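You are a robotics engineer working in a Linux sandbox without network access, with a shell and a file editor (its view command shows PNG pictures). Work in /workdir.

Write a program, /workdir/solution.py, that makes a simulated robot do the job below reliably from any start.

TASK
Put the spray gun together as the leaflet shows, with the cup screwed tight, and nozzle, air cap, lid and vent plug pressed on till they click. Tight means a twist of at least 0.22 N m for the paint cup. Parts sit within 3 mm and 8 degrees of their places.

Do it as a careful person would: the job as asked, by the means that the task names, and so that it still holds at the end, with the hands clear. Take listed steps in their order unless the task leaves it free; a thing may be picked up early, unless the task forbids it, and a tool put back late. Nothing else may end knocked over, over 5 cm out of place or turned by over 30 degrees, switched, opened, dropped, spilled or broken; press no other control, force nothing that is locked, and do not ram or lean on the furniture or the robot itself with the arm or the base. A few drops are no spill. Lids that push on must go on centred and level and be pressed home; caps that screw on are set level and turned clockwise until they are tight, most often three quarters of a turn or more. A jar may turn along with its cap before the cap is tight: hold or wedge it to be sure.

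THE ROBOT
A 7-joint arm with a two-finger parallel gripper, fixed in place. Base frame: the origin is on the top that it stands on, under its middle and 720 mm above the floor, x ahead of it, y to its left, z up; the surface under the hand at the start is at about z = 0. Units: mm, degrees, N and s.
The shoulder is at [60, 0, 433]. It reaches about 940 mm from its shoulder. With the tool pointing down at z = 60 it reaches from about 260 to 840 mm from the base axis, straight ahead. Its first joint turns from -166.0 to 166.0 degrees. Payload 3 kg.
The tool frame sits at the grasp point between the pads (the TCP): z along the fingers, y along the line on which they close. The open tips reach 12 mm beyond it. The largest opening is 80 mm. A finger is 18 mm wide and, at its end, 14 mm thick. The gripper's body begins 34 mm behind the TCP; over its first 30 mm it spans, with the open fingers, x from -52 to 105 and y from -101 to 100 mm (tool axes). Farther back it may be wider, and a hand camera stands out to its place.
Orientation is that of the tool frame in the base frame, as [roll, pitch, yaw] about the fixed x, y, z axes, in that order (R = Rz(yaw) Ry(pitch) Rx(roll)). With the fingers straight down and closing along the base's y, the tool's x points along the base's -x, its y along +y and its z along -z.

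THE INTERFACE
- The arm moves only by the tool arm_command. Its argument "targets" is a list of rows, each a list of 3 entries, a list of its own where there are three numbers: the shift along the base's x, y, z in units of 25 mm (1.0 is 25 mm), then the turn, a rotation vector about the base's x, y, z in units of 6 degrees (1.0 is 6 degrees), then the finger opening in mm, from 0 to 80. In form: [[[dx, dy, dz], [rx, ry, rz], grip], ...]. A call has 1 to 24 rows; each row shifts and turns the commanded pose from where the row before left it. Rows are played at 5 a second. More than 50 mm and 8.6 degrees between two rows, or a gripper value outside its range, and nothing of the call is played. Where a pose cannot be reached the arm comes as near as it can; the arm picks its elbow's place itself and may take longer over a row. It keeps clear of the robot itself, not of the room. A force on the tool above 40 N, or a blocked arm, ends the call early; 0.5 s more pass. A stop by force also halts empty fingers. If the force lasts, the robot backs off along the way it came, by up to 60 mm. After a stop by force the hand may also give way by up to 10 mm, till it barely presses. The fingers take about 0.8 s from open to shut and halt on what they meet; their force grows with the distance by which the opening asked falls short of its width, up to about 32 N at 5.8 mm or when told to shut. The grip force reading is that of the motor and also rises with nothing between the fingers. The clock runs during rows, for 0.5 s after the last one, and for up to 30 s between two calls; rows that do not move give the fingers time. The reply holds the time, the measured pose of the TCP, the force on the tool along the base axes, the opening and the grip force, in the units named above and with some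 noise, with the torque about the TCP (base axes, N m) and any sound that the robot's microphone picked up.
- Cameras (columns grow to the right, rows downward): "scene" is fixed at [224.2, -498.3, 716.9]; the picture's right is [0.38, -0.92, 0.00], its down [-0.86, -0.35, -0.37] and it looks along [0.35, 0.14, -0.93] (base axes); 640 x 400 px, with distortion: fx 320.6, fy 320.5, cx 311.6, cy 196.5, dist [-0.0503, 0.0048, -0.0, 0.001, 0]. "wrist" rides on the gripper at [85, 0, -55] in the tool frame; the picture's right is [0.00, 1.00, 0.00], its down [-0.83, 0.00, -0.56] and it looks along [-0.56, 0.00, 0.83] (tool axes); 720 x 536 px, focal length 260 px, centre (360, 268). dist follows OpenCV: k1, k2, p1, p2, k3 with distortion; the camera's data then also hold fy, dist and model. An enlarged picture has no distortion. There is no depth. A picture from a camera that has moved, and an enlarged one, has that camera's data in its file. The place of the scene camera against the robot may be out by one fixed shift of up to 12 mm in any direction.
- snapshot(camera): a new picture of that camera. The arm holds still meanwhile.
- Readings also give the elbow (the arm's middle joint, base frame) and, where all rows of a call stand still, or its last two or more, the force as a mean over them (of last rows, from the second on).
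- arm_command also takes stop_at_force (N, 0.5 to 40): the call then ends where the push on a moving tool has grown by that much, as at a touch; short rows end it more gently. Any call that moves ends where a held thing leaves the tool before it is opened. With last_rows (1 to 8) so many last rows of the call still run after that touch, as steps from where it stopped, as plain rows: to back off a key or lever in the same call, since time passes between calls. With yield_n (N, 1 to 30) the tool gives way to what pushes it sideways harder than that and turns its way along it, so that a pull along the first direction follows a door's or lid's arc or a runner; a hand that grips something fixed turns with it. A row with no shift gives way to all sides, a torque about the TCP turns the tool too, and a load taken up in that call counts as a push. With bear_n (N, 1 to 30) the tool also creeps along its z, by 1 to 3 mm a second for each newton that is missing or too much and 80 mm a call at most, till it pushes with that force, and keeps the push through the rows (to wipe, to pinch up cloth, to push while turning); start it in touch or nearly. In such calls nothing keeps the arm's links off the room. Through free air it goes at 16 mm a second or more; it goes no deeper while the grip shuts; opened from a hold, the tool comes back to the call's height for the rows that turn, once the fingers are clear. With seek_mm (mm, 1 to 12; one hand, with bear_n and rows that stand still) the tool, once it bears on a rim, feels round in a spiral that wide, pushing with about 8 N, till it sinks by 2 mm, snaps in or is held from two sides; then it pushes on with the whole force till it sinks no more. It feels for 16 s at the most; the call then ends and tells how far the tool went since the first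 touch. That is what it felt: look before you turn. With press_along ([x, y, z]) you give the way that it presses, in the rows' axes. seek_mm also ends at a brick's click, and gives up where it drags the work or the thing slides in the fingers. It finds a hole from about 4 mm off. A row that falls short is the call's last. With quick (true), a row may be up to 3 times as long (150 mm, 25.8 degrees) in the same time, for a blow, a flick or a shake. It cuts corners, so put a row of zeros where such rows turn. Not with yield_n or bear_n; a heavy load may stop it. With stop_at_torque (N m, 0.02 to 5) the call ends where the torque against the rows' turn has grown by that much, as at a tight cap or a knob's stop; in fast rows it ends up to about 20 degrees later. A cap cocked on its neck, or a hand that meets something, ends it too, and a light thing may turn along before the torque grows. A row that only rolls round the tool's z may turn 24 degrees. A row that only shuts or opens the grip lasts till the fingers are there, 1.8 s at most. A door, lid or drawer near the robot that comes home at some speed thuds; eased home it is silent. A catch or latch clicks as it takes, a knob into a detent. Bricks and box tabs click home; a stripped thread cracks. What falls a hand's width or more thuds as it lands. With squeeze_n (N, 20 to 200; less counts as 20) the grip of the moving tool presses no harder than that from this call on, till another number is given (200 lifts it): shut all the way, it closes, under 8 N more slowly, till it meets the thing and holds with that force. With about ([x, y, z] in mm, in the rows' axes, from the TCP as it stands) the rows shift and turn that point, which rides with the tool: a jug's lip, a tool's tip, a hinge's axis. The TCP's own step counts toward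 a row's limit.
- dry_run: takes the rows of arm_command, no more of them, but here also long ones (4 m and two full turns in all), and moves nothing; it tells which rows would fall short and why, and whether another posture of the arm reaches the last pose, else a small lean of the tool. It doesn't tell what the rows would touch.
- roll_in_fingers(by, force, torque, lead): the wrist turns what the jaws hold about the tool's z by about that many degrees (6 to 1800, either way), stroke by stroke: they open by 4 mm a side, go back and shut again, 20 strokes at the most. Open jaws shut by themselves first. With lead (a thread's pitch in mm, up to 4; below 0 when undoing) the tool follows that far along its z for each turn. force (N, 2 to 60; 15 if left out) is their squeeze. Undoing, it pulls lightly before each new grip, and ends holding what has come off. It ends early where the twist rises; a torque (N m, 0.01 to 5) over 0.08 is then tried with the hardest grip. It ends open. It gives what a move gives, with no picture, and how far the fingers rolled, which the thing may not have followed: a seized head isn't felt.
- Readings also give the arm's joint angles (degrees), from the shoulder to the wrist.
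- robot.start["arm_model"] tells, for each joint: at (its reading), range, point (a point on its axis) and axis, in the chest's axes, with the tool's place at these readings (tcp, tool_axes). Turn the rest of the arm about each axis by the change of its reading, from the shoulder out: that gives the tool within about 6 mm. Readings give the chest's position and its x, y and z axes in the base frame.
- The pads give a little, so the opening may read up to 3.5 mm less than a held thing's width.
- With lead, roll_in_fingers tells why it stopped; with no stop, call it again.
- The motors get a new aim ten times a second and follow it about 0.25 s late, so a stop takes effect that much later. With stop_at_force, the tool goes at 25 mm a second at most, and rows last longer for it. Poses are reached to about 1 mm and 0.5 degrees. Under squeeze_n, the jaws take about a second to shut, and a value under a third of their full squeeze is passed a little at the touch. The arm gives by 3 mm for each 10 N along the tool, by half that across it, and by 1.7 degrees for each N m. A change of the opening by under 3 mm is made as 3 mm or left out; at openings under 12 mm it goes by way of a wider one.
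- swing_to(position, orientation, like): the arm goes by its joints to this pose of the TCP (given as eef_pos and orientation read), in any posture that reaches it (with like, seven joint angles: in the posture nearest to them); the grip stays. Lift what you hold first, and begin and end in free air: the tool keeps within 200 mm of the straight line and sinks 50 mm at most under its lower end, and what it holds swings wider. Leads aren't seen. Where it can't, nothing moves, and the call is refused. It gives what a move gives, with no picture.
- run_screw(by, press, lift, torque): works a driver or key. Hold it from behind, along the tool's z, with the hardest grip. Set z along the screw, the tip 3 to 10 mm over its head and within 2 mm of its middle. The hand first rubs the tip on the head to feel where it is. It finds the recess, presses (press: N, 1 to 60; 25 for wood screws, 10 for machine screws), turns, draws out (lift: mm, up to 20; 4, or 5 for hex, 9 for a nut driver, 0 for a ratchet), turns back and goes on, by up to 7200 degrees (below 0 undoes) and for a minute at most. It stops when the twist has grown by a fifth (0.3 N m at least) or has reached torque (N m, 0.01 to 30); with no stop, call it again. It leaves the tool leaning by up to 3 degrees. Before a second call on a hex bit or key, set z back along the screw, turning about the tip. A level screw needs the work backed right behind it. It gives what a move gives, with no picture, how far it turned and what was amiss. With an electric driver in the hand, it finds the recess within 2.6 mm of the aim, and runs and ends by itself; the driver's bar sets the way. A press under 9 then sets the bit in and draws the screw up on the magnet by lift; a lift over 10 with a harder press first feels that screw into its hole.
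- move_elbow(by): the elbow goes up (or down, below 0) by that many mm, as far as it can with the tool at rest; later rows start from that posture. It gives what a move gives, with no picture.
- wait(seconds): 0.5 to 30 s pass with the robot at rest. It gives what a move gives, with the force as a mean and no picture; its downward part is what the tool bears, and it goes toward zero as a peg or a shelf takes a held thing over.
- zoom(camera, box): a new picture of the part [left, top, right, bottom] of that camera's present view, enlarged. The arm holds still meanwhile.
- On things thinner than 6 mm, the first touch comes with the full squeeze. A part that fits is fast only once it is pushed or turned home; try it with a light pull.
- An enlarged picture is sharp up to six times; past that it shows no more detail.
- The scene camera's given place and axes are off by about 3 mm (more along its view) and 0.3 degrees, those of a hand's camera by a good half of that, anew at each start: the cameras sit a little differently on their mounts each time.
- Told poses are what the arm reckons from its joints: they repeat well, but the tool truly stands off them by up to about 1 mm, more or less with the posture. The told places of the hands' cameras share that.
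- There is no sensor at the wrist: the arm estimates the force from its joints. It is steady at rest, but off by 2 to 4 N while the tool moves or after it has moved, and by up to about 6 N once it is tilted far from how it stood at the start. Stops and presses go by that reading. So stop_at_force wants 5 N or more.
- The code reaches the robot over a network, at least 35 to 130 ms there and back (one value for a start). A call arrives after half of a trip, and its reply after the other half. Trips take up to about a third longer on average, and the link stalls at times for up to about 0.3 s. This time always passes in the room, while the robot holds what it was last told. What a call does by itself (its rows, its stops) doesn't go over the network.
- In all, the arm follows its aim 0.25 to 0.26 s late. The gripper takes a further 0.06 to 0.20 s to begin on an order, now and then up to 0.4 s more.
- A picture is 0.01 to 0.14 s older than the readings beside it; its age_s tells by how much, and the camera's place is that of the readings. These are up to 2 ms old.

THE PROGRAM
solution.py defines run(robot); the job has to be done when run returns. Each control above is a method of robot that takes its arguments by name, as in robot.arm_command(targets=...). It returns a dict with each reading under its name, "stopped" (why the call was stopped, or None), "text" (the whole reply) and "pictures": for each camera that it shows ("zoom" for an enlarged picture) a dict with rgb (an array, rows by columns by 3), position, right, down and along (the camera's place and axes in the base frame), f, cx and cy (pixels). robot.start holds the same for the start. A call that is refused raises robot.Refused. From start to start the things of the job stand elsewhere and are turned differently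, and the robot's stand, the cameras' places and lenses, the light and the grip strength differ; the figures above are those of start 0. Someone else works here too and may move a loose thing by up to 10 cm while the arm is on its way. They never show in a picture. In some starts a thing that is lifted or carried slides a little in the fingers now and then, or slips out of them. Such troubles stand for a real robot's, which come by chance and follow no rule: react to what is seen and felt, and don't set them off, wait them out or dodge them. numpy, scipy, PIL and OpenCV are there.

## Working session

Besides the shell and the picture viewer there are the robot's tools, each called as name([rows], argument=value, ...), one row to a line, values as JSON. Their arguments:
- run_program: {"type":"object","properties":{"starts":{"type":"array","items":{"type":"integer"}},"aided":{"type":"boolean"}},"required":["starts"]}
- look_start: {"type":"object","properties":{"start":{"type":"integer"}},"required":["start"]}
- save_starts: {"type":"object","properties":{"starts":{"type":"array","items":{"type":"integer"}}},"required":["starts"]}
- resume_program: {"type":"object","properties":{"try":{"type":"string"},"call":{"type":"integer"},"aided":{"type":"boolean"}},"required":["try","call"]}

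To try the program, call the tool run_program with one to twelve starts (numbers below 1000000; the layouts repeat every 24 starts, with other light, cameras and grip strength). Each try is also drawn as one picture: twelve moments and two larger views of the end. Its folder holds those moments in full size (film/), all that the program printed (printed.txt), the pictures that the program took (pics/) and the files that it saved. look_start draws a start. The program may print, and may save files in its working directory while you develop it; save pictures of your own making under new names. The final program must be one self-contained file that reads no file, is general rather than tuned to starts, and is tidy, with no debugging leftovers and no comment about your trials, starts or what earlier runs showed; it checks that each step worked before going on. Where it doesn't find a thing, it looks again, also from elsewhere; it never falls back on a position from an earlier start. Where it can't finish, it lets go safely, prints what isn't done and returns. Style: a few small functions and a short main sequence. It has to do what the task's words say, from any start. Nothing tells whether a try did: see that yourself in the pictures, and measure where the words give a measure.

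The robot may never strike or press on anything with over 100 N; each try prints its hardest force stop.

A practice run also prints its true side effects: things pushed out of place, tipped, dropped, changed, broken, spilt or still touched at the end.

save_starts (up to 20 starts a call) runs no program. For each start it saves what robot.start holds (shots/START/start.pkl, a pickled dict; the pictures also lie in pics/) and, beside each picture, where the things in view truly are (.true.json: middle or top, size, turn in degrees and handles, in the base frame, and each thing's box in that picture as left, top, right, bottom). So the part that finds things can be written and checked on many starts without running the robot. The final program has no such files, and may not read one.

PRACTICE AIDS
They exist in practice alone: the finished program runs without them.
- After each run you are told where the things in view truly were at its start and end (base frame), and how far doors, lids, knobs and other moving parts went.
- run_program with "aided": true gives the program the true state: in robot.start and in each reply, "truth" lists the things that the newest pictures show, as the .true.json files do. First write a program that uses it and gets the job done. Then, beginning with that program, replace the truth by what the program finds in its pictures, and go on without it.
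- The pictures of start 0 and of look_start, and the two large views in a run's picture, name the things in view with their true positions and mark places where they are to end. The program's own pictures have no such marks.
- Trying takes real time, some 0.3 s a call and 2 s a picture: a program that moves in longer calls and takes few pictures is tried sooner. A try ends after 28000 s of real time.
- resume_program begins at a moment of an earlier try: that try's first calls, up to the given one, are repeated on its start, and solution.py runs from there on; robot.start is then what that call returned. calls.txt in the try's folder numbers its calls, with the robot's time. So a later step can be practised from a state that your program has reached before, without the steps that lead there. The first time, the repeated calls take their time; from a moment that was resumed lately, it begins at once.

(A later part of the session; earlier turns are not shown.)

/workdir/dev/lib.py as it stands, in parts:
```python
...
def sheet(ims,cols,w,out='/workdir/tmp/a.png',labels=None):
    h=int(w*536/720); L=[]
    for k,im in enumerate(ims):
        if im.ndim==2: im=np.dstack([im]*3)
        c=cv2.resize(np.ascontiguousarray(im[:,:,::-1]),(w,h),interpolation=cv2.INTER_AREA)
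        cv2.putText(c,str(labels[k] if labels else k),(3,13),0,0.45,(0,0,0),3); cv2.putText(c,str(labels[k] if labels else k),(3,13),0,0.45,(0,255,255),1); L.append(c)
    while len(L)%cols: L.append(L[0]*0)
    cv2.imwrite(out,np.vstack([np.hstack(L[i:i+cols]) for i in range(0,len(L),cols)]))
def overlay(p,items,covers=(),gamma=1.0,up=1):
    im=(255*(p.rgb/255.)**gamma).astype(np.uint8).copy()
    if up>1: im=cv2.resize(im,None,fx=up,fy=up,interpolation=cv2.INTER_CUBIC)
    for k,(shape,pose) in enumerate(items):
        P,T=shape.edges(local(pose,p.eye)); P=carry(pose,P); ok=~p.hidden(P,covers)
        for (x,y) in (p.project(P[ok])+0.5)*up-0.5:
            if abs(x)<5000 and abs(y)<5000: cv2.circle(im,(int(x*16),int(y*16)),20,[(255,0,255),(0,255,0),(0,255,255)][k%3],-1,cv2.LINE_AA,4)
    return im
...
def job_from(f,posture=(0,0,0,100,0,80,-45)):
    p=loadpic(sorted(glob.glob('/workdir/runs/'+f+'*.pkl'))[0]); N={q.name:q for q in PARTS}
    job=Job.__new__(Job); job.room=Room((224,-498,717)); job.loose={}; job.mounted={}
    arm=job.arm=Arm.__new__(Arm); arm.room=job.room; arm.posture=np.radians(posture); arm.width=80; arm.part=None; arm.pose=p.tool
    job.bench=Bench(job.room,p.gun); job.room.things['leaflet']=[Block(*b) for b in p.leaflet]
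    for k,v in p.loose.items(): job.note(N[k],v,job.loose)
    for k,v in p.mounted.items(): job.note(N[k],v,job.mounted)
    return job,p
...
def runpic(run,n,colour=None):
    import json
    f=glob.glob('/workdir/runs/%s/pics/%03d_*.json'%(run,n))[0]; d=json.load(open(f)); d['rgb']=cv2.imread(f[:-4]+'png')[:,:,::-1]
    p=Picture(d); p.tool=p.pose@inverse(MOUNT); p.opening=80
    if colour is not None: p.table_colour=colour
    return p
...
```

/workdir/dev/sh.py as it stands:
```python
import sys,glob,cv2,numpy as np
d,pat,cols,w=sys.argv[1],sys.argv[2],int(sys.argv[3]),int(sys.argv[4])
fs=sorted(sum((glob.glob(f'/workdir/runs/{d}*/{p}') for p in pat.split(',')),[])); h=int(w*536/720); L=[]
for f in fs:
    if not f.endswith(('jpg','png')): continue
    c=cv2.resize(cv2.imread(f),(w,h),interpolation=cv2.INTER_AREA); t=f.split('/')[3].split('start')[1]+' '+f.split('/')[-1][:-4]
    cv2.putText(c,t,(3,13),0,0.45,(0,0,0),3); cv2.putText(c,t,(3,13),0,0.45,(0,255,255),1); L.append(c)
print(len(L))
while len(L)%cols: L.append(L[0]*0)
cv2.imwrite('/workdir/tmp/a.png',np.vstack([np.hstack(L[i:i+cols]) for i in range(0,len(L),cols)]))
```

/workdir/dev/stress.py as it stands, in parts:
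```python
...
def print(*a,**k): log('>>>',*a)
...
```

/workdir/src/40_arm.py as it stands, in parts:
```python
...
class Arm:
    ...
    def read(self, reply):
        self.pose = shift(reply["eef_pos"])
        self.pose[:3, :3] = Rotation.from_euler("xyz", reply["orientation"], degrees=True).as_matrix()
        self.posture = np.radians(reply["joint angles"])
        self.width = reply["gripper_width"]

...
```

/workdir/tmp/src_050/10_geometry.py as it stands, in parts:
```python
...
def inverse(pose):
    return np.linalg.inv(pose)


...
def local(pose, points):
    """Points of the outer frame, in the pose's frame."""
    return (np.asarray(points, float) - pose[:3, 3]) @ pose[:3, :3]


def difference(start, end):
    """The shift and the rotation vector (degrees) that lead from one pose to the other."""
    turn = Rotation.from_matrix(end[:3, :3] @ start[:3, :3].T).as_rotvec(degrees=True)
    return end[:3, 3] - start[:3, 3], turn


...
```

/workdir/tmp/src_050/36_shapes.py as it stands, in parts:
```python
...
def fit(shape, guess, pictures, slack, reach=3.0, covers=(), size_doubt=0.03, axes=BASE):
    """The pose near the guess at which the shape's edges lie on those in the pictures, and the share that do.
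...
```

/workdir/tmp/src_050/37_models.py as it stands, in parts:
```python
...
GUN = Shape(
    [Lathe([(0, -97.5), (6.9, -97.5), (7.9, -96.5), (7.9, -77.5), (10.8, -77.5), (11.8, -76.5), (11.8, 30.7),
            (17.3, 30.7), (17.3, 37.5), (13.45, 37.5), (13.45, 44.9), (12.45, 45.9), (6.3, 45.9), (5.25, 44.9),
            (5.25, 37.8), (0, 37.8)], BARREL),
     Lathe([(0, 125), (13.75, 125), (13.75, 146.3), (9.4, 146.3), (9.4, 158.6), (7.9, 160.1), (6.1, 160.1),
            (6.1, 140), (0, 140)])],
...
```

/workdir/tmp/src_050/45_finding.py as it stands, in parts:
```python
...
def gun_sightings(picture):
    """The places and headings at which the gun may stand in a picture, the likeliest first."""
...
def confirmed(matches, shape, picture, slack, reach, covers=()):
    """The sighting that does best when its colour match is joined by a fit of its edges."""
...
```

run_program(starts=[204,207,208,209])

```text
start 204: the program ran to its end; ended at 1327 s after 979 calls; force stops 0; side effects: none; picture: runs/051_start204/film.png
truly, at the start (base frame, mm): paint strainer middle [709.0, 519.0, 19.0], turned -112.0 degrees; cup seal middle [652.0, 375.0, 21.0], turned -125.0 degrees; cup sieve middle [273.0, 204.0, 16.0], turned 164.0 degrees; fluid nozzle middle [364.0, 42.0, 28.0], turned -45.0 degrees; air cap middle [310.0, -12.0, 35.0], turned 45.0 degrees; paint cup middle [591.0, 106.0, 24.0], turned 57.0 degrees; cup lid middle [337.0, 271.0, 18.0], turned 56.0 degrees; vent plug middle [767.0, 305.0, 8.0], turned 70.0 degrees
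truly, at the end (base frame, mm): cup seal middle [530.0, 178.0, 149.0], turned -133.0 degrees; air cap middle [490.0, 139.0, 125.0], turned -45.0 degrees; paint cup middle [529.0, 178.0, 192.0], turned -35.0 degrees; cup lid middle [529.0, 178.0, 243.0], turned 47.0 degrees; vent plug middle [529.0, 178.0, 263.0], turned 90.0 degrees; spray gun leaflet middle [807.0, 73.0, 133.0], turned -136.0 degrees
Trouble with the nozzle: it is not on the gun.
Trouble with the strainer: it is not on the gun.
Trouble with the strainer: it was not found.
Trouble with the cup: it is not on the gun.
Trouble with the cup: it was not found.
Trouble with the cup: it was not found.
Trouble with the sieve: it is not on the gun.
Trouble with the sieve: it was not found.
Trouble with the lid: it is not on the gun.
Trouble with the lid: it was not found.

start 207: the program ran to its end; ended at 1274 s after 995 calls; force stops 0; side effects: none; picture: runs/051_start207/film.png
truly, at the start (base frame, mm): paint strainer middle [387.0, 149.0, 24.0], turned -13.0 degrees; cup seal middle [191.0, 97.0, 21.0], turned -8.0 degrees; cup sieve middle [576.0, 13.0, 16.0], turned -10.0 degrees; fluid nozzle middle [713.0, 127.0, 28.0], turned 90.0 degrees; air cap middle [790.0, 128.0, 35.0], turned -180.0 degrees; paint cup middle [487.0, 274.0, 24.0], turned -178.0 degrees; cup lid middle [590.0, 265.0, 18.0], turned 15.0 degrees; vent plug middle [493.0, 65.0, 8.0], turned -74.0 degrees; spray gun leaflet middle [426.0, 443.0, 133.0], turned -6.0 degrees
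truly, at the end (base frame, mm): air cap middle [555.0, 148.0, 125.0], turned 90.0 degrees; paint cup middle [500.0, 148.0, 192.0], turned -137.0 degrees; cup lid middle [500.0, 148.0, 243.0], turned 15.0 degrees; vent plug middle [500.0, 148.0, 263.0], turned -69.0 degrees; spray gun leaflet middle [426.0, 443.0, 133.0], turned -6.0 degrees
Trouble with the gun: the gun could not be measured.
Trouble with the air cap: it is not on the gun.
Trouble with the cup: it is not on the gun.
Trouble with the cup: it was not found.
Trouble with the sieve: it is not on the gun.
Trouble with the sieve: it was not found.
Trouble with the lid: it is not on the gun.
Trouble with the lid: it was not found.
Trouble with the vent plug: it is not on the gun.

start 208: the program ran to its end; ended at 1008 s after 780 calls; force stops 0; side effects: none; picture: runs/051_start208/film.png
truly, at the start (base frame, mm): paint strainer middle [643.0, 47.0, 19.0], turned -34.0 degrees; cup seal middle [716.0, 373.0, 29.0], turned -135.0 degrees; cup sieve middle [282.0, 70.0, 16.0], turned 136.0 degrees; fluid nozzle middle [399.0, 7.0, 28.0], turned -45.0 degrees; air cap middle [345.0, -48.0, 35.0], turned 45.0 degrees; paint cup middle [805.0, 260.0, 24.0], turned 96.0 degrees; cup lid middle [521.0, 54.0, 18.0], turned -17.0 degrees; vent plug middle [539.0, 219.0, 8.0], turned 0.0 degrees
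truly, at the end (base frame, mm): cup seal middle [565.0, 143.0, 149.0], turned -139.0 degrees; air cap middle [525.0, 104.0, 125.0], turned 135.0 degrees; paint cup middle [564.0, 143.0, 192.0], turned -111.0 degrees; cup lid middle [564.0, 143.0, 243.0], turned -22.0 degrees; vent plug middle [564.0, 143.0, 264.0], turned 73.0 degrees
Trouble with the nozzle: it is not on the gun.
Trouble with the cup: it is not on the gun.
Trouble with the cup: it was not found.
Trouble with the cup: it was not found.
Trouble with the sieve: it is not in the fingers.
Trouble with the vent plug: it is not on the gun.

start 209: the program ran to its end; ended at 1328 s after 960 calls; force stops 3, the hardest at 249 N; side effects: none; picture: runs/051_start209/film.png
truly, at the start (base frame, mm): paint strainer middle [210.0, -390.0, 24.0], turned -62.0 degrees; cup seal middle [-3.0, -273.0, 21.0], turned -26.0 degrees; cup sieve middle [288.0, -575.0, 16.0], turned 165.0 degrees; fluid nozzle middle [382.0, -626.0, 28.0], turned 45.0 degrees; air cap middle [437.0, -680.0, 35.0], turned 135.0 degrees; paint cup middle [27.0, -472.0, 24.0], turned -55.0 degrees; cup lid middle [380.0, -493.0, 18.0], turned -31.0 degrees; vent plug middle [78.0, -179.0, 8.0], turned 159.0 degrees; spray gun leaflet middle [508.0, -377.0, 133.0], turned -51.0 degrees
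truly, at the end (base frame, mm): cup seal middle [247.0, -462.0, 149.0], turned -12.0 degrees; air cap middle [285.0, -500.0, 125.0], turned -135.0 degrees; paint cup middle [246.0, -461.0, 192.0], turned 140.0 degrees; cup lid middle [246.0, -461.0, 243.0], turned -40.0 degrees; vent plug middle [246.0, -461.0, 263.0], turned 154.0 degrees
Trouble with the gun: a swing was stopped: the force on the tool passed its limit at 165 N (the readings are from after the stop); the commanded pose is now the measured one.
Trouble with the gun: a swing was stopped: the force on the tool passed its limit at 249 N (the readings are from after the stop); the commanded pose is now the measured one.
Trouble with the seal: it is not on the gun.
Trouble with the seal: it was not found.
Trouble with the cup: it is not on the gun.
Trouble with the cup: it was not found.
Trouble with the cup: it was not found.
Trouble with the sieve: it is not on the gun.
Trouble with the sieve: it was not found.
Trouble with the lid: it is not on the gun.
```

```bash
cd /workdir; for s in 209 207; do echo == $s; awk '/survey/{exit} {print}' runs/051_start$s/log.txt | sed 's/  */ /g' | cut -c1-250; done; grep -c 'Trouble with the gun' runs/0[345]*/printed.txt | grep -v ':0'; export OMP_NUM_THREADS=1 OPENBLAS_NUM_THREADS=1; ls runs/051_start209 | head -12; python dev/sh.py 051_start209 'v00[1-6]*' 3 480
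```

```text
== 209
 2 1 calibrate_camera ['0.85'] [-2.3 0.71 3.05 -0.04 -0.01 0.02] 0.0s
 3 1 swing [-21. 15. -32. 110. -7. 91. -8.] got [-1. -0. 1. -0. -0. 0. 0.]
 4 4 swing [-41. 17. -21. 107. -7. 78. -29.] got [-0. 0. -0. -0. 0. 0. -0.]
 7 6 swing [-49. 14. -19. 110. 1. 81. -9.] got [-0. 0. 0. -0. -0. 0. 0.]
 10 9 swing [-38. 17. -5. 100. 11. 94. -5.] got [ 1. -0. -1. 0. 0. -0. -0.]
 11 11 swing [ 18. -1. -10. 111. -9. 93. -21.] got [-45. 14. 7. -9. 15. 1. 13.]
 11 13 . swing_to {} at [ 507.1 -245.4 406.1] F [-1.4 0.5 -0.9] w 79.9 the force on the tool passed its limit at 165 N (the readings are from after the stop); the commanded pose is now the measured one ['the forearm leant on something, up to 51 N']
 11 13 >>> Trouble with the gun: a swing was stopped: the force on the tool passed its limit at 165 N (the readings are from after the stop); the commanded pose is now the measured one.
 12 13 . arm_command {} at [ 507.5 -245.1 406. ] F [-1.2 0.6 -0.8] w 79.9 ['the forearm leant on something, up to 24 N']
 13 13 calibrate_camera ['0.94'] [-2.39 0.74 3.1 -0.07 -0.01 0.04] 0.0s
 14 13 swing [-59. 27. 6. 106. -1. 79. -5.] got [ 2. -0. -2. 0. 1. -0. -1.]
 14 16 . swing_to {} at [ 376.9 -411.1 254.8] F [-0.9 0.1 2.3] w 79.9 ['the forearm leant on something, up to 10 N']
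 15 16 swing [-65. 20. -1. 101. -2. 84. -5.] got [ 2. 0. -2. 0. 1. 0. -1.]
 18 18 swing [-72. 13. 6. 110. -4. 81. -5.] got [ 1. 0. -2. -0. 0. 0. -0.]
 21 22 swing [-46. 3. 19. 129. 10. 57. 11.] got [-2. 1. 1. -1. -1. 2. -1.]
 21 25 . swing_to {} at [ 508.4 -218.8 335.9] F [-4.2 -3.6 1.4] w 79.9 the force on the tool passed its limit at 249 N (the readings are from after the stop); the commanded pose is now the measured one []
 21 25 >>> Trouble with the gun: a swing was stopped: the force on the tool passed its limit at 249 N (the readings are from after the stop); the commanded pose is now the measured one.
 23 25 calibrate_camera ['0.91'] [-2.38 0.74 3.13 -0.09 -0.02 0.06] 0.0s
 24 25 swing [-70. 18. -3. 103. 8. 82. 15.] got [ 2. 0. -2. -0. 1. 0. -0.]
 26 30 find_gun [ 245.54 -461.52 0. ] ['0.66', '0.25', '0.21', '0.20', '0.19'] v001_gun 2.3s
 27 30 swing [-70. -7. -7. 126. 24. 70. 63.] got [ 3. -0. -3. 0. -0. -0. 0.]
 29 35 find_leaflet 0.71 [112. 148. 0.] [210. 201. 171.] v002_leaflet 0.6s
 30 35 swing [ -80. 14. 11. 138. -6. 28. -109.] got [ 4. -0. -4. -0. 2. 0. -1.]
 42 47 measure_gun [-0.24 0.26 0.97 0.01 0.03 0.2 ] 0.70 0.8s
== 207
 2 1 calibrate_camera ['0.89'] [-1.94 -1.28 0.74 -0.05 -0. 0.03] 0.0s
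 3 1 swing [ 12. 13. 1. 110. 5. 80. 11.] got [ 1. 0. -1. -0. 0. 0. -0.]
 6 4 swing [ 11. 14. 2. 110. 5. 80. 11.] got [ 2. 0. -2. -0. 0. 0. -0.]
 8 8 find_gun [494.31 148.51 -0.01] ['0.46', '0.44', '0.41', '0.40', '0.35'] v001_gun 4.8s
 9 8 swing [ 9. 11. 11. 102. 6. 90. 19.] got [ 0. 0. -0. 0. -0. -0. -0.]
 11 12 find_leaflet 0.90 [-74. 196. 0.] [176. 165. 129.] v002_leaflet 0.7s
 12 12 swing [ 2. 9. 16. 145. -6. 26. -157.] got [-3. 0. 3. 0. -2. -0. 1.]
 24 24 >>> Trouble with the gun: the gun could not be measured.
 26 26 calibrate_camera ['0.89'] [-1.99 -1.26 0.76 -0.06 -0.01 0.04] 0.0s
 27 26 swing [ 12. 13. 1. 110. 5. 80. 11.] got [ 2. -0. -2. 0. 0. -0. 0.]
 30 29 swing [ 11. 14. 2. 110. 5. 80. 11.] got [ 3. -0. -3. 0. 0. -0. -0.]
 32 33 find_gun [496.47 147.38 -0.05] ['0.47', '0.42', '0.39', '0.38', '0.36'] v003_gun 4.8s
 33 33 swing [ 8. 11. 12. 101. 6. 91. 19.] got [-0. -0. 0. 0. -0. -0. 0.]
 35 38 find_leaflet 0.93 [-80. 196. 0.] [174. 164. 127.] v004_leaflet 0.6s
 36 38 swing [ 1. 10. 17. 145. -6. 26. -157.] got [-4. 0. 4. -0. -1. 0. 1.]
 48 50 measure_gun [ 3.84 1.18 1.1 -0. -0.04 -0.06] 0.56 0.9s
runs/051_start207/printed.txt:1
runs/051_start209/printed.txt:2
calls.txt
film
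film.png
log.txt
pics
printed.txt
solution.py
v001_gun.jpg
v001_gun.pkl
v002_leaflet.jpg
v002_leaflet.pkl
v003_closestrainer.jpg
6
```

View /workdir/tmp/a.png

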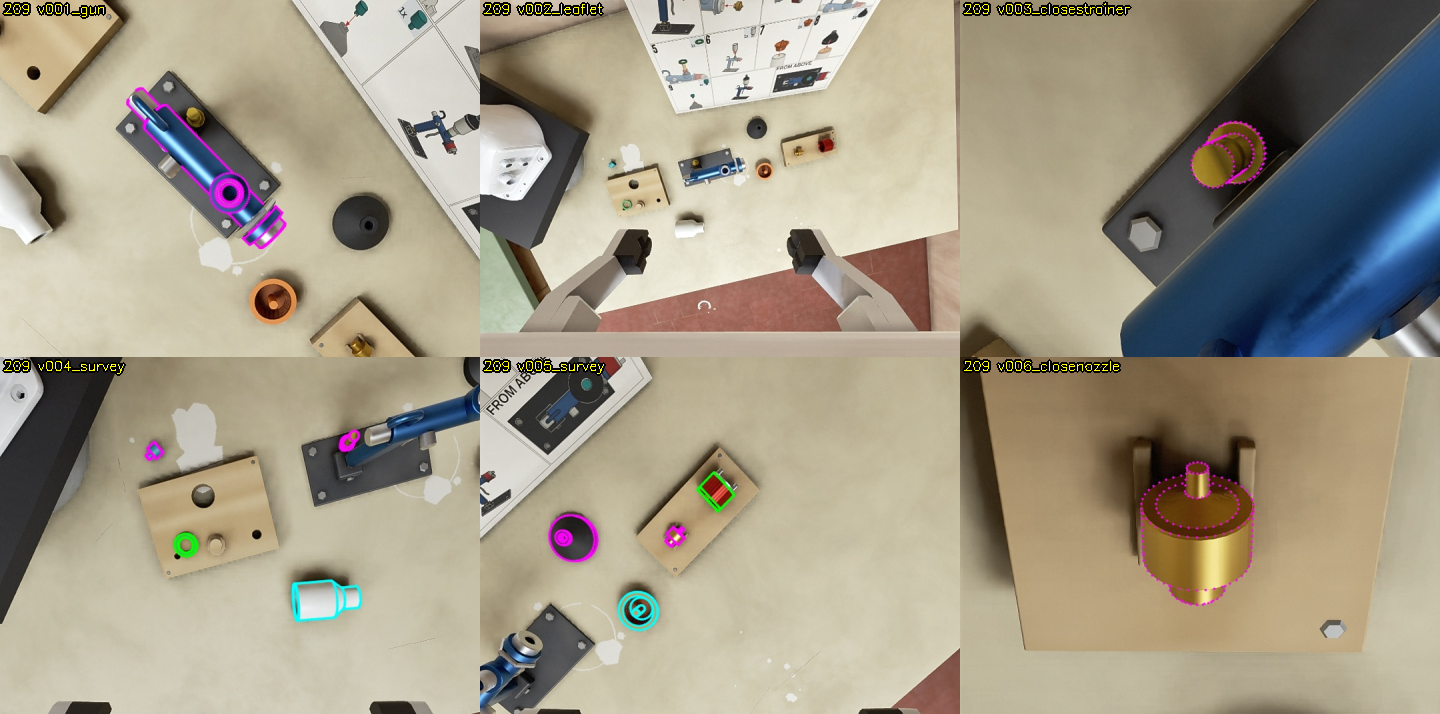

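```bash
cd /workdir; export OMP_NUM_THREADS=1 OPENBLAS_NUM_THREADS=1; ls runs/051_start209/pics | grep png | head -14 | tr '\n' ' '; ls runs/051_start207/pics | grep png | head -14 | tr '\n' ' '; python - <<'E'
exec(open('/workdir/dev/lib.py').read())
L=[];N=[]
for r,n in (('051_start209',8),('051_start207',4)):
    for f in sorted(glob.glob('runs/%s/pics/*.png'%r))[:n]:
        L.append(cv2.imread(f)[:,:,::-1]); N.append(r[-3:]+' '+os.path.basename(f))
sheet(L,4,400,labels=N)
E
cat src/38_bench.py src/37_models.py src/35_picture.py
```

```text
000_scene.png 000_wrist.png 002_zoom.png 007_zoom.png 010_zoom.png 015_zoom.png 020_zoom.png 023_zoom.png 027_zoom.png 031_zoom.png 035_wrist.png 041_zoom.png 045_zoom.png 050_zoom.png 000_scene.png 000_wrist.png 002_zoom.png 005_zoom.png 009_zoom.png 013_wrist.png 019_zoom.png 023_zoom.png 028_zoom.png 030_zoom.png 034_zoom.png 037_zoom.png 041_wrist.png 047_zoom.png # ---------------------------------------------------------------- the bench round the gun

LEAFLET_SLOPE = spin(X, -27)


def gun_blocks(gun):
    blocks = [rod(gun @ BARREL, (0, 0, start), (0, 0, end), radius) for start, end, radius in
              ((-98, 30, 12), (23.5, 30, 21.5), (30, 37.5, 17.4), (37.5, 46, 13.5))]
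    return blocks + [
        rod(gun, (0, 0, 125), (0, 0, 146.3), 14), rod(gun, (0, 0, 146), (0, 0, 160), 9.5),
        rod(gun, (-47, 0, 125), (-47, -26, 125), 8), box(gun, (-94, -4, 135), (-57, 4, 163)),
        box(gun @ shift((-56, 0, 120)) @ spin(Y, 14), (-14, -11, -92), (14, 11, 0)),
        box(gun, (-38, -5, 50), (-17, 5, 115)), box(gun, (-96, -19, 0), (-60, 16, 34))]


def fixture_blocks(gun):
    """The gun's foot plate, the jig with its peg and the tray with its rails."""
    blocks = [box(gun, (-123, -40, 0), (37, 40, 5)), box(gun, (-350, -80, 0), (-190, 40, 18)),
              rod(gun, (-270, -55, 18), (-270, -55, 26), 12.5), rod(gun, (-270, -55, 26), (-270, -55, 35), 8),
              box(gun, (175, -55, 0), (325, 15, 18))]
    blocks += [rod(gun, (x, y, 5), (x, y, 9), 6) for x in (-111, 26) for y in (-30, 30)]
    return blocks + [box(gun, (200, -31, 18), (230, -9, 21)), box(gun, (270, -35, 18), (310, -5, 21))]


class Bench:
    """The gun and the fixed things round it."""

    def __init__(self, room, gun):
        self.gun = gun = frame(gun[:3, 3] * [1, 1, 0], Z, gun[:3, 0])
        self.fixtures = fixture_blocks(gun)
        wall = box(gun, (-2000, 435, 0), (2000, 900, 2000))
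        room.things.update(gun=gun_blocks(gun), fixtures=self.fixtures, wall=[wall])

    def on_table(self, points):
        p = local(self.gun, points)
        return (np.abs(p[..., 0] - 10) < 670) & (p[..., 1] > -395) & (p[..., 1] < 430)

    def height_under(self, point):
        """The height of the table, or of the fixture on it, at a point."""
        tops = [block.pose[2, 3] + block.half[2] for block in self.fixtures
                if block_distance(block, [(point[0], point[1], block.pose[2, 3])])[0] < 0]
        return max(tops, default=0.0) + 0.5


def leaflet_blocks(foot):
    return [box(foot @ LEAFLET_SLOPE, (-216, -5, -5), (216, 25, 303)), box(foot, (-216, 120, 0), (216, 205, 255)),
            box(foot, (-216, 60, 0), (216, 130, 125))]


# ---------------------------------------------------------------- the gun and the finger pads

# The gun's frame: origin on the table under the inlet, x along the barrel to the nose, z up.
BARREL = frame((0, 0, 125), X, Y)
GUN = Shape(
    [Lathe([(0, -97.5), (6.9, -97.5), (7.9, -96.5), (7.9, -77.5), (10.8, -77.5), (11.8, -76.5), (11.8, 30.7),
            (17.3, 30.7), (17.3, 37.5), (13.45, 37.5), (13.45, 44.9), (12.45, 45.9), (6.3, 45.9), (5.25, 44.9),
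            (5.25, 37.8), (0, 37.8)], BARREL),
     Lathe([(0, 125), (13.75, 125), (13.75, 146.3), (9.4, 146.3), (9.4, 158.6), (7.9, 160.1), (6.1, 160.1),
            (6.1, 140), (0, 140)])],
    blocks=[rod(BASE, (23.5, 0, 125), (29.5, 0, 125), 21.5), rod(BASE, (-47, 0, 125), (-47, -26, 125), 7.5),
            box(BASE, (-92, -3.5, 150), (-58, 3.5, 162)), box(BASE, (-68, -3.5, 135), (-58, 3.5, 162)),
            box(BASE, (-72, -11, 60), (-42, 11, 118))])

# The edges of one dark finger pad that the hand camera sees, with y from the pad's face.
PAD_EDGES = np.array([[(8.77, 1.2, 9.3), (8.77, 7.5, 9.3)], [(8.77, 1, -5.64), (8.77, 7.5, -5.64)],
                      [(-8.77, 0.7, -5.64), (-8.77, 7, -5.64)], [(8.77, 9.29, 8), (8.77, 9.29, -4)],
                      [(7, 8.17, -5.64), (-6, 8.17, -5.64)], [(-8.77, -0.05, -4.5), (-8.77, -0.05, 0)]])


def mount_from_pads(picture):
    """The true place of the camera on the tool, from a picture of the two pads, and how well they fit."""
    pad = PAD_EDGES + [0, picture.opening / 2, 0]
    tool, picture.tool = picture.tool, None
    pads = Shape(lines=np.vstack([pad, pad * [1, -1, 1]]))
    seen, share = fit(pads, tool, [picture], (3, 3, 3, 0.17, 0.17, 0.17), 7, size_doubt=0)
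    picture.tool = tool
    return inverse(seen) @ picture.pose, share


# ---------------------------------------------------------------- pictures

TABLE_COLOUR = np.array([192.0, 176.0, 136.0])


def hand_blocks(tool, opening):
    """The parts of the hand that its camera sees."""
    blocks = [box(tool, (-22, -105, -100), (22, 105, -33))]
    for side in (BASE, spin(Z, 180)):
        finger = tool @ side @ shift((0, opening / 2, 0))
        blocks += [box(finger, (-9.4, -0.3, -7.6), (9.4, 15.5, 12.4)),
                   box(finger @ shift((0, 9, -7)) @ spin(X, 25), (-11.5, -1, -40), (11.5, 11, 4))]
    return blocks


class Picture:
    """A picture without distortion, and the camera that took it."""

    def __init__(self, shot):
        self.rgb, self.f, self.centre = np.ascontiguousarray(shot["rgb"]), shot["f"], np.array([shot["cx"], shot["cy"]])
        self.pose = frame(shot["position"], shot["along"], np.array(shot["right"]))
        self.tool, self.opening, self.table_colour = None, 0.0, TABLE_COLOUR
        if "dist" in shot:
            lens = np.array([[self.f, 0, shot["cx"]], [0, self.f, shot["cy"]], [0, 0, 1]])
            self.rgb = cv2.undistort(self.rgb, lens, np.array(shot["dist"], float))

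    @property
    def eye(self):
        return self.pose[:3, 3]

    def project(self, points):
        seen = local(self.pose, points)
        return self.f * seen[..., :2] / np.maximum(seen[..., 2:], 1.0) + self.centre

    def rays(self, pixels):
        flat = (np.asarray(pixels, float) - self.centre) / self.f
        return unit(np.concatenate([flat, np.ones_like(flat[..., :1])], -1) @ self.pose[:3, :3].T)

    def at_height(self, pixels, z):
        rays = self.rays(pixels)
        return self.eye + rays * (z - self.eye[2]) / np.minimum(rays[..., 2:], -1e-3)

    @cached_property
    def smooth(self):
        return cv2.GaussianBlur(16 * np.sqrt(self.rgb.astype(np.float32) + 4), (0, 0), 1.0)

    def likeness(self, shades, shrink=1.0):
        """How well each pixel obeys the rules of one of the shades, from -1 to 1."""
        blurred = cv2.GaussianBlur(self.rgb, (0, 0), 0.7)
        small = cv2.resize(blurred, None, fx=1 / shrink, fy=1 / shrink, interpolation=cv2.INTER_AREA)
        red, green, blue = np.moveaxis(np.log((small + 8.0) / (self.table_colour + 8.0)), 2, 0)
        tones = np.dstack([red - green, blue - green, green, np.ones_like(green)])
        return np.max([(tones @ np.transpose(rules)).min(2) for rules in shades], 0).clip(-1, 1).astype(np.float32)

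    def hidden(self, points, covers=()):
        """Which points lie behind the robot's own hand or behind one of the blocks."""
        hand = [] if self.tool is None else hand_blocks(self.tool, self.opening)
        return shadowed(self.eye, points, [*covers, *hand])

    def shows(self, points, covers=()):
        return self.holds(self.project(points), 12) & ~self.hidden(points, covers)

    def holds(self, pixels, border=2):
        return ((pixels > border) & (pixels < np.array(self.rgb.shape[1::-1]) - 1 - border)).all(-1)
```

View /workdir/tmp/a.png

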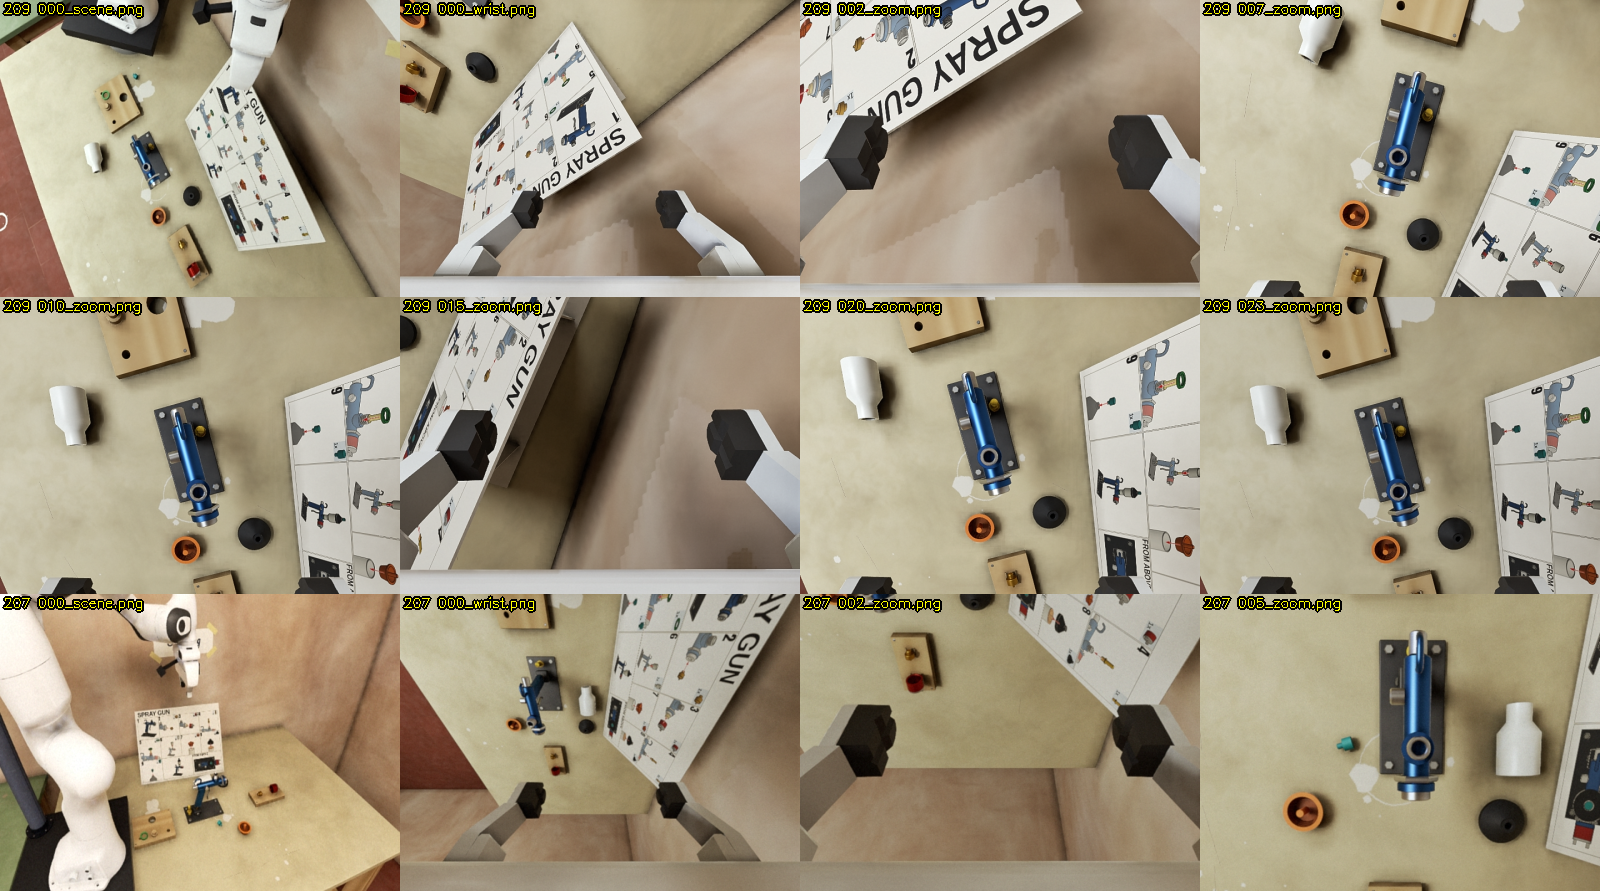

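save_starts(starts=[207,209])

```text
shots/207: start.pkl, pics/000_scene.true.json, pics/000_wrist.true.json
shots/209: start.pkl, pics/000_scene.true.json, pics/000_wrist.true.json
```

```bash
cd /workdir; export OMP_NUM_THREADS=1 OPENBLAS_NUM_THREADS=1; cat src/36_shapes.py; grep -h ' find_gun' runs/0[345]*/log.txt | sed -E "s/.*\] \['([0-9.]+)'.*/\1/" | sort -n | uniq -c | awk '{printf "%s:%s ",$2,$1}'; echo; grep -h ' measure_gun' runs/0[345]*/log.txt | awk '{print $(NF-1)}' | sort -n | uniq -c | awk '{printf "%s:%s ",$2,$1}'; echo;  grep -H ' find_gun' runs/0[345]*/log.txt | awk '{print $2}' | sort -n | uniq -c | awk '{printf "%s:%s ",$2,$1}'
```

```text
# ---------------------------------------------------------------- shapes, and fitting them to pictures

class Lathe:
    """A solid of revolution about the z axis of its pose, given by the (radius, height) corners of its outline."""

    CELL = 0.1

    def __init__(self, outline, pose=BASE):
        self.outline, self.pose = np.array(outline, float), pose
        self.low = self.outline[:, 1].min() - 1
        corners = (self.outline - [0, self.low]) / self.CELL
        self.section = np.zeros(corners.max(0).astype(int)[::-1] + 10, np.uint8)
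        cv2.fillPoly(self.section, [corners.round().astype(np.int32)], 1)
        self.section = cv2.erode(self.section, np.ones((5, 5), np.uint8)) > 0

    def at(self, pose):
        other = copy(self)
        other.pose = pose @ self.pose
        return other

    def contains(self, points):
        p = local(self.pose, points)
        rows = np.clip((p[..., 2] - self.low) / self.CELL, 0, self.section.shape[0] - 1).astype(int)
        columns = np.minimum(np.hypot(p[..., 0], p[..., 1]) / self.CELL, self.section.shape[1] - 1).astype(int)
        return self.section[rows, columns]

    def surface(self, spacing):
        """Points all over it."""
        sides = zip(self.outline, self.outline[1:])
        rings = np.vstack([np.linspace(a, b, int(norm(b - a) / spacing) + 2) for a, b in sides])
        angles = [np.linspace(0, 2 * np.pi, int(2 * np.pi * radius / spacing) + 2) for radius, _ in rings]
        return carry(self.pose, np.vstack([np.column_stack([radius * np.cos(a), radius * np.sin(a), 0 * a + height])
                                           for (radius, height), a in zip(rings, angles)]))

    def edges(self, eye):
        """Points on the circles at the corners and on the limbs seen from the eye, and their tangents."""
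        x, y, z = local(self.pose, eye)
        points, tangents = [], []
        for radius, height in self.outline[self.outline[:, 0] > 0]:
            angles = np.linspace(0, 2 * np.pi, 12 + 4 * int(radius / 1.3), endpoint=False)
            points.append(np.column_stack([radius * np.cos(angles), radius * np.sin(angles), 0 * angles + height]))
            tangents.append(np.column_stack([-np.sin(angles), np.cos(angles), 0 * angles]))
        for (r0, h0), (r1, h1) in zip(self.outline, self.outline[1:]):
            cosine = (r0 + (r1 - r0) * (z - h0) / (h1 - h0)) / np.hypot(x, y) if h1 - h0 > 1.7 else 1
            if abs(cosine) < 1:
                for angle in np.arctan2(y, x) + np.array([-1, 1]) * np.arccos(cosine):
                    ends = np.array([[r * np.cos(angle), r * np.sin(angle), h] for r, h in ((r0, h0), (r1, h1))])
                    points.append(np.linspace(*ends, int((h1 - h0) / 1.3) + 2)[1:-1])
                    tangents.append(np.tile(unit(ends[1] - ends[0]), (len(points[-1]), 1)))
        return carry(self.pose, np.vstack(points)), np.vstack(tangents) @ self.pose[:3, :3].T


class Shape:
    """A rigid thing: lathes and straight edges that can be seen, and blocks and screens (lathes) that hide them."""

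    def __init__(self, lathes=(), lines=(), blocks=(), screens=()):
        self.lathes, self.lines, self.blocks, self.screens = lathes, np.array(lines, float), blocks, screens
        self.middle = carry(lathes[0].pose, Z * lathes[0].outline[:, 1].mean()) if lathes else self.lines.mean((0, 1))

    def contains(self, points):
        inside = np.zeros(points.shape[:-1], bool)
        for lathe in (*self.lathes, *self.screens):
            inside |= lathe.contains(points)
        for block in self.blocks:
            inside |= block_distance(block, points.reshape(-1, 3)).reshape(inside.shape) < 0
        return inside

    def in_sight(self, points, eye):
        """Which points of its surface the eye can see."""
        sight = points[:, None] + unit(eye - points)[:, None] * np.cumsum(np.linspace(0.3, 3.0, 60))[:, None]
        return ~self.contains(sight).any(1)

    def edges(self, eye):
        """The points and tangents of the edges that the eye can see."""
        found = [lathe.edges(eye) for lathe in self.lathes]
        found += [(np.linspace(a, b, 10), np.tile(unit(b - a), (10, 1))) for a, b in self.lines]
        points, tangents = (np.vstack(column) for column in zip(*found))
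        seen = self.in_sight(points, eye)
        return points[seen], tangents[seen]


def edge_evidence(picture, shape, pose, reach, covers):
    """Look across each visible edge of the shape for steps in colour, up to reach mm away.

    Gives how each edge point moves across its edge with the pose, and the offsets (mm) and strengths of the steps.
    """
    points, tangents = shape.edges(local(pose, picture.eye))
    points, tangents = carry(pose, points), tangents @ pose[:3, :3].T
    pixels = picture.project(points)
    run = picture.project(points + 0.1 * tangents) - pixels
    scale = picture.f / norm(points - picture.eye)
    keep = picture.holds(pixels, 4) & (norm(run) > 0.03 * scale) & ~picture.hidden(points, covers)
    points, pixels, run, scale = points[keep], pixels[keep], unit(run[keep]), scale[keep]
    if not len(points):
        return np.zeros((0, 6)), np.zeros((0, 3)), np.zeros((0, 3)), scale
    across = run[:, ::-1] * [1, -1]
    half = int(reach * scale.mean()) + 4
    spots = (pixels[:, None, None] + np.arange(-half, half + 1)[:, None, None] * across[:, None, None]
             + np.linspace(-1, 1, 5)[:, None] * np.clip(0.4 * scale, 1, 3)[:, None, None, None] * run[:, None, None])
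    spots = spots.reshape(len(points), -1, 2).astype(np.float32)
    colours = cv2.remap(picture.smooth, spots, None, cv2.INTER_LINEAR, borderMode=cv2.BORDER_REPLICATE)
    colours = colours.reshape(len(points), -1, 5, 3).mean(2)
    steps = norm(colours[:, 2:] - colours[:, :-2])
    before, here, after = steps[:, :-2], steps[:, 1:-1], steps[:, 2:]
    peaks = np.where((here > before) & (here >= after), here, 0)
    offsets = np.arange(2 - half, half - 1) + 0.5 * (after - before) / np.maximum(2 * here - before - after, 1e-6)
    best = np.argsort(-peaks, axis=1)[:, :3]
    offsets, peaks = np.take_along_axis(offsets, best, 1), np.take_along_axis(peaks, best, 1)
    slopes = np.column_stack([((picture.project(points + 0.1 * axis) - pixels) * across).sum(1) for axis in (X, Y, Z)])
    slopes /= 0.1 * scale[:, None]
    slopes = np.hstack([slopes, np.radians(np.cross(points - pose[:3, 3], slopes))])
    return slopes, offsets / scale[:, None], peaks ** 2 / (peaks ** 2 + 8.0 ** 2), scale


def fit(shape, guess, pictures, slack, reach=3.0, covers=(), size_doubt=0.03, axes=BASE):
    """The pose near the guess at which the shape's edges lie on those in the pictures, and the share that do.

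    slack is how far the guess may be off: along the x, y, z of axes in mm, then about them in degrees. In each
    picture the shape may seem larger or smaller by size_doubt, so that its size says little about its distance.
    """
    sights = np.array([carry(guess, shape.middle) - picture.eye for picture in pictures]) * size_doubt
    stiffness = [axes[:3, :3] / np.square(half) @ axes[:3, :3].T for half in (slack[:3], slack[3:])]
    prior = block_diag(*stiffness, np.eye(len(pictures)))
    pose, sizes, share = guess, np.zeros(len(pictures)), 0.0
    for width in reach * np.array([1, 0.6, 0.35, 0.2, 0.1]):
        evidence = [edge_evidence(picture, shape, shift(size * sight) @ pose, max(1.5 * width, 0.8), covers)
                    for picture, size, sight in zip(pictures, sizes, sights)]
        slopes, offsets, strengths, scales = (np.concatenate(column) for column in zip(*evidence))
        if len(slopes) < 12:
            return pose, 0.0
        own_picture = np.repeat(np.eye(len(pictures)), [len(found[0]) for found in evidence], axis=0)
        slopes = np.hstack([slopes, own_picture * (slopes[:, :3] @ sights.T)])
        sigma = np.maximum(0.5 * width, np.hypot(0.12, 0.6 / scales))[:, None]
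        gone, step = np.concatenate([*difference(guess, pose), sizes]), np.zeros(len(prior))
        for _ in range(5):
            votes = strengths * np.exp(-0.5 * ((offsets - (slopes @ step)[:, None]) / sigma) ** 2)
            weights = votes / (votes.sum(1, keepdims=True) + 0.15) / sigma ** 2 / 10
            step = np.linalg.solve(slopes.T * weights.sum(1) @ slopes + prior,
                                   slopes.T @ (weights * offsets).sum(1) - prior @ gone)
        pose, sizes = moved(pose, step[:3], step[3:6]), sizes + step[6:]
        misses = (offsets - (slopes @ step)[:, None]) / np.hypot(0.25, 0.8 / scales)[:, None]
        share = (strengths * np.exp(-0.5 * misses ** 2)).max(1).mean()
    return pose, share


0.46:1 0.47:1 0.53:1 0.55:1 0.56:1 0.57:1 0.58:3 0.59:3 0.60:9 0.61:8 0.62:14 0.63:9 0.64:17 0.65:11 0.66:13 0.67:14 0.68:14 0.69:5 0.70:6 0.71:2 0.72:1 0.73:1 
0.49:1 0.50:3 0.51:3 0.52:1 0.53:1 0.54:4 0.55:6 0.56:7 0.57:8 0.58:8 0.59:7 0.60:7 0.61:4 0.62:1 0.63:5 0.64:5 0.65:7 0.66:12 0.67:5 0.68:6 0.69:4 0.70:7 0.71:3 0.72:5 0.73:6 0.74:4 0.75:4 0.76:1 
5:103 6:4 8:12 11:3 15:1 18:2 21:1 22:1 23:1 24:2 25:1 26:1 31:1 32:2 44:1 
```

```bash
cd /workdir; export OMP_NUM_THREADS=1 OPENBLAS_NUM_THREADS=1; cat > tmp/t.py <<'E'
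exec(open('/workdir/dev/lib.py').read())
L=[];N=[]
for run,ns in (('051_start209',(7,10,20,23,31)),('051_start207',(5,9,37))):
    job,q=job_from(run+'/v00[3-9]_survey'); G=job.bench.gun
    for n in ns:
        p=runpic(run,n); p.tool=None
        S=gun_sightings(p)
        print(run,n,'eye',local(G,p.eye).round(),'true share %.2f'%fit(GUN,G,[p],(5,5,0.5,0.05,0.05,6),7)[1])
        for m in S[:3]:
            c=confirmed(m,GUN,p,(5,5,0.5,0.05,0.05,6),7)
            print('    ',[('%.2f'%s.score,int(np.degrees(np.arctan2(*(inverse(G)@s.pose)[1::-1,0])))) for s in m[:6]],local(G,m[0].pose[:3,3]).round(),'->','%.2f'%c.share,np.concatenate(difference(G,c.pose)).round())
        c=confirmed(S[0],GUN,p,(5,5,0.5,0.05,0.05,6),7)
        L.append(overlay(p,[(GUN,c.pose),(GUN,S[0][0].pose)])); N.append(run[-3:]+' %d'%n)
sheet(L,4,480,labels=N)
E
python tmp/t.py
```

```text
051_start209 7 eye [  4.   7. 440.] true share 0.68
     [('0.54', 4), ('0.52', -5), ('0.40', 174), ('0.39', -175), ('0.31', 14), ('0.26', 164)] [-13.   4.  -0.] -> 0.32 [-10.   9.  -0.  -0.  -0.   1.]
     [('0.44', -175), ('0.43', 174), ('0.39', 4), ('0.38', -5), ('0.25', 164), ('0.25', -165)] [-34.   1.   0.] -> 0.30 [ -26.   24.   -0.    0.    0. -176.]
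051_start209 10 eye [-37.   8. 440.] true share 0.68
     [('0.56', 4), ('0.55', -5), ('0.52', 174), ('0.51', -175), ('0.32', 14), ('0.32', 164)] [-14.   3.  -0.] -> 0.41 [-9.  8. -0.  0. -0. -0.]
     [('0.45', 174), ('0.43', -175), ('0.37', -5), ('0.35', 4), ('0.26', -165), ('0.25', 164)] [-30.   1.   0.] -> 0.36 [  9. -13.  -0.   0.   0.  -2.]
051_start209 20 eye [  4.   7. 440.] true share 0.65
     [('0.54', 4), ('0.52', -5), ('0.38', 174), ('0.38', -175), ('0.31', 14), ('0.26', -165)] [-14.   3.  -0.] -> 0.33 [-9.  9. -0.  0. -0.  1.]
     [('0.45', -175), ('0.44', 174), ('0.39', 4), ('0.39', -5), ('0.27', -165), ('0.26', 164)] [-34.  -1.   0.] -> 0.31 [ 10. -10.  -0.  -0.  -0.   0.]
     [('0.06', 34), ('0.05', 24), ('0.02', 14), ('0.01', 4), ('0.00', 44), ('-0.00', 144)] [240. 166.   0.] -> 0.34 [250. -79.   0.  -0.  -0.  -4.]
051_start209 23 eye [-37.   7. 440.] true share 0.68
     [('0.56', 4), ('0.56', -5), ('0.53', 174), ('0.52', -175), ('0.33', 14), ('0.31', -15)] [-13.   3.  -0.] -> 0.41 [-9.  7. -0.  0.  0. -0.]
     [('0.45', 174), ('0.43', -175), ('0.37', -5), ('0.35', 4), ('0.26', -165), ('0.25', 164)] [-29.  -0.   0.] -> 0.35 [  9. -14.  -0.  -0.   0.  -2.]
051_start209 31 eye [  4.   7. 440.] true share 0.67
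     [('0.55', 4), ('0.54', -5), ('0.48', -175), ('0.47', 174), ('0.31', -165), ('0.30', 164)] [ 3.  2. -0.] -> 0.67 [-1.  1.  0.  0. -0. -0.]
     [('0.04', 64), ('0.03', 54), ('0.02', 74), ('-0.00', 84), ('-0.00', 44), ('-0.01', 94)] [ 98. 186.  -0.] -> 0.20 [187.  96.   0.   0.   0. 112.]
051_start207 5 eye [  4. -15. 440.] true share 0.62
     [('0.63', 0), ('0.52', 179), ('0.40', -10), ('0.38', 9), ('0.37', -170), ('0.36', 169)] [-0.  2.  0.] -> 0.62 [-1.  0.  0.  0. -0. -0.]
     [('0.50', 179), ('0.42', 0), ('0.36', 169), ('0.34', -170), ('0.32', -10), ('0.26', 9)] [-35.   2.   0.] -> 0.35 [-36.   0.  -0.  -0.  -0. 180.]
     [('0.12', 89), ('0.12', 79), ('0.12', 179), ('0.11', -170), ('0.10', -160), ('0.10', -40)] [ 24. 223.   0.] -> 0.25 [ 23. 229.   0.  -0.   0.  90.]
051_start207 9 eye [  7. -17. 440.] true share 0.62
     [('0.58', 0), ('0.51', 179), ('0.40', -10), ('0.37', 9), ('0.37', -170), ('0.36', 169)] [-2.  2.  0.] -> 0.63 [-1.  1.  0.  0. -0. -0.]
     [('0.48', 179), ('0.41', 0), ('0.35', 169), ('0.32', -170), ('0.31', -10), ('0.24', 9)] [-33.   3.   0.] -> 0.32 [-32.   1.   0.  -0.   0. 180.]
     [('0.11', 179), ('0.10', -170), ('0.10', 79), ('0.10', 89), ('0.10', 9), ('0.09', -10)] [-22. 177.  -0.] -> 0.27 [-24. 172.  -0.   0.  -0. 179.]
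051_start207 37 eye [  6. -17. 440.] true share 0.62
     [('0.62', 0), ('0.51', 179), ('0.41', -10), ('0.38', 9), ('0.37', -170), ('0.36', 169)] [-1.  2.  0.] -> 0.62 [-1.  0.  0.  0.  0. -0.]
     [('0.49', 179), ('0.42', 0), ('0.36', 169), ('0.32', -170), ('0.32', -10), ('0.25', 9)] [-34.   2.   0.] -> 0.32 [-32.   1.  -0.   0.  -0. 180.]
     [('0.11', 179), ('0.10', -170), ('0.10', 79), ('0.09', 9), ('0.09', 89), ('0.09', 0)] [-22. 176.   0.] -> 0.25 [ -24.  170.   -0.    0.    0. -179.]
```

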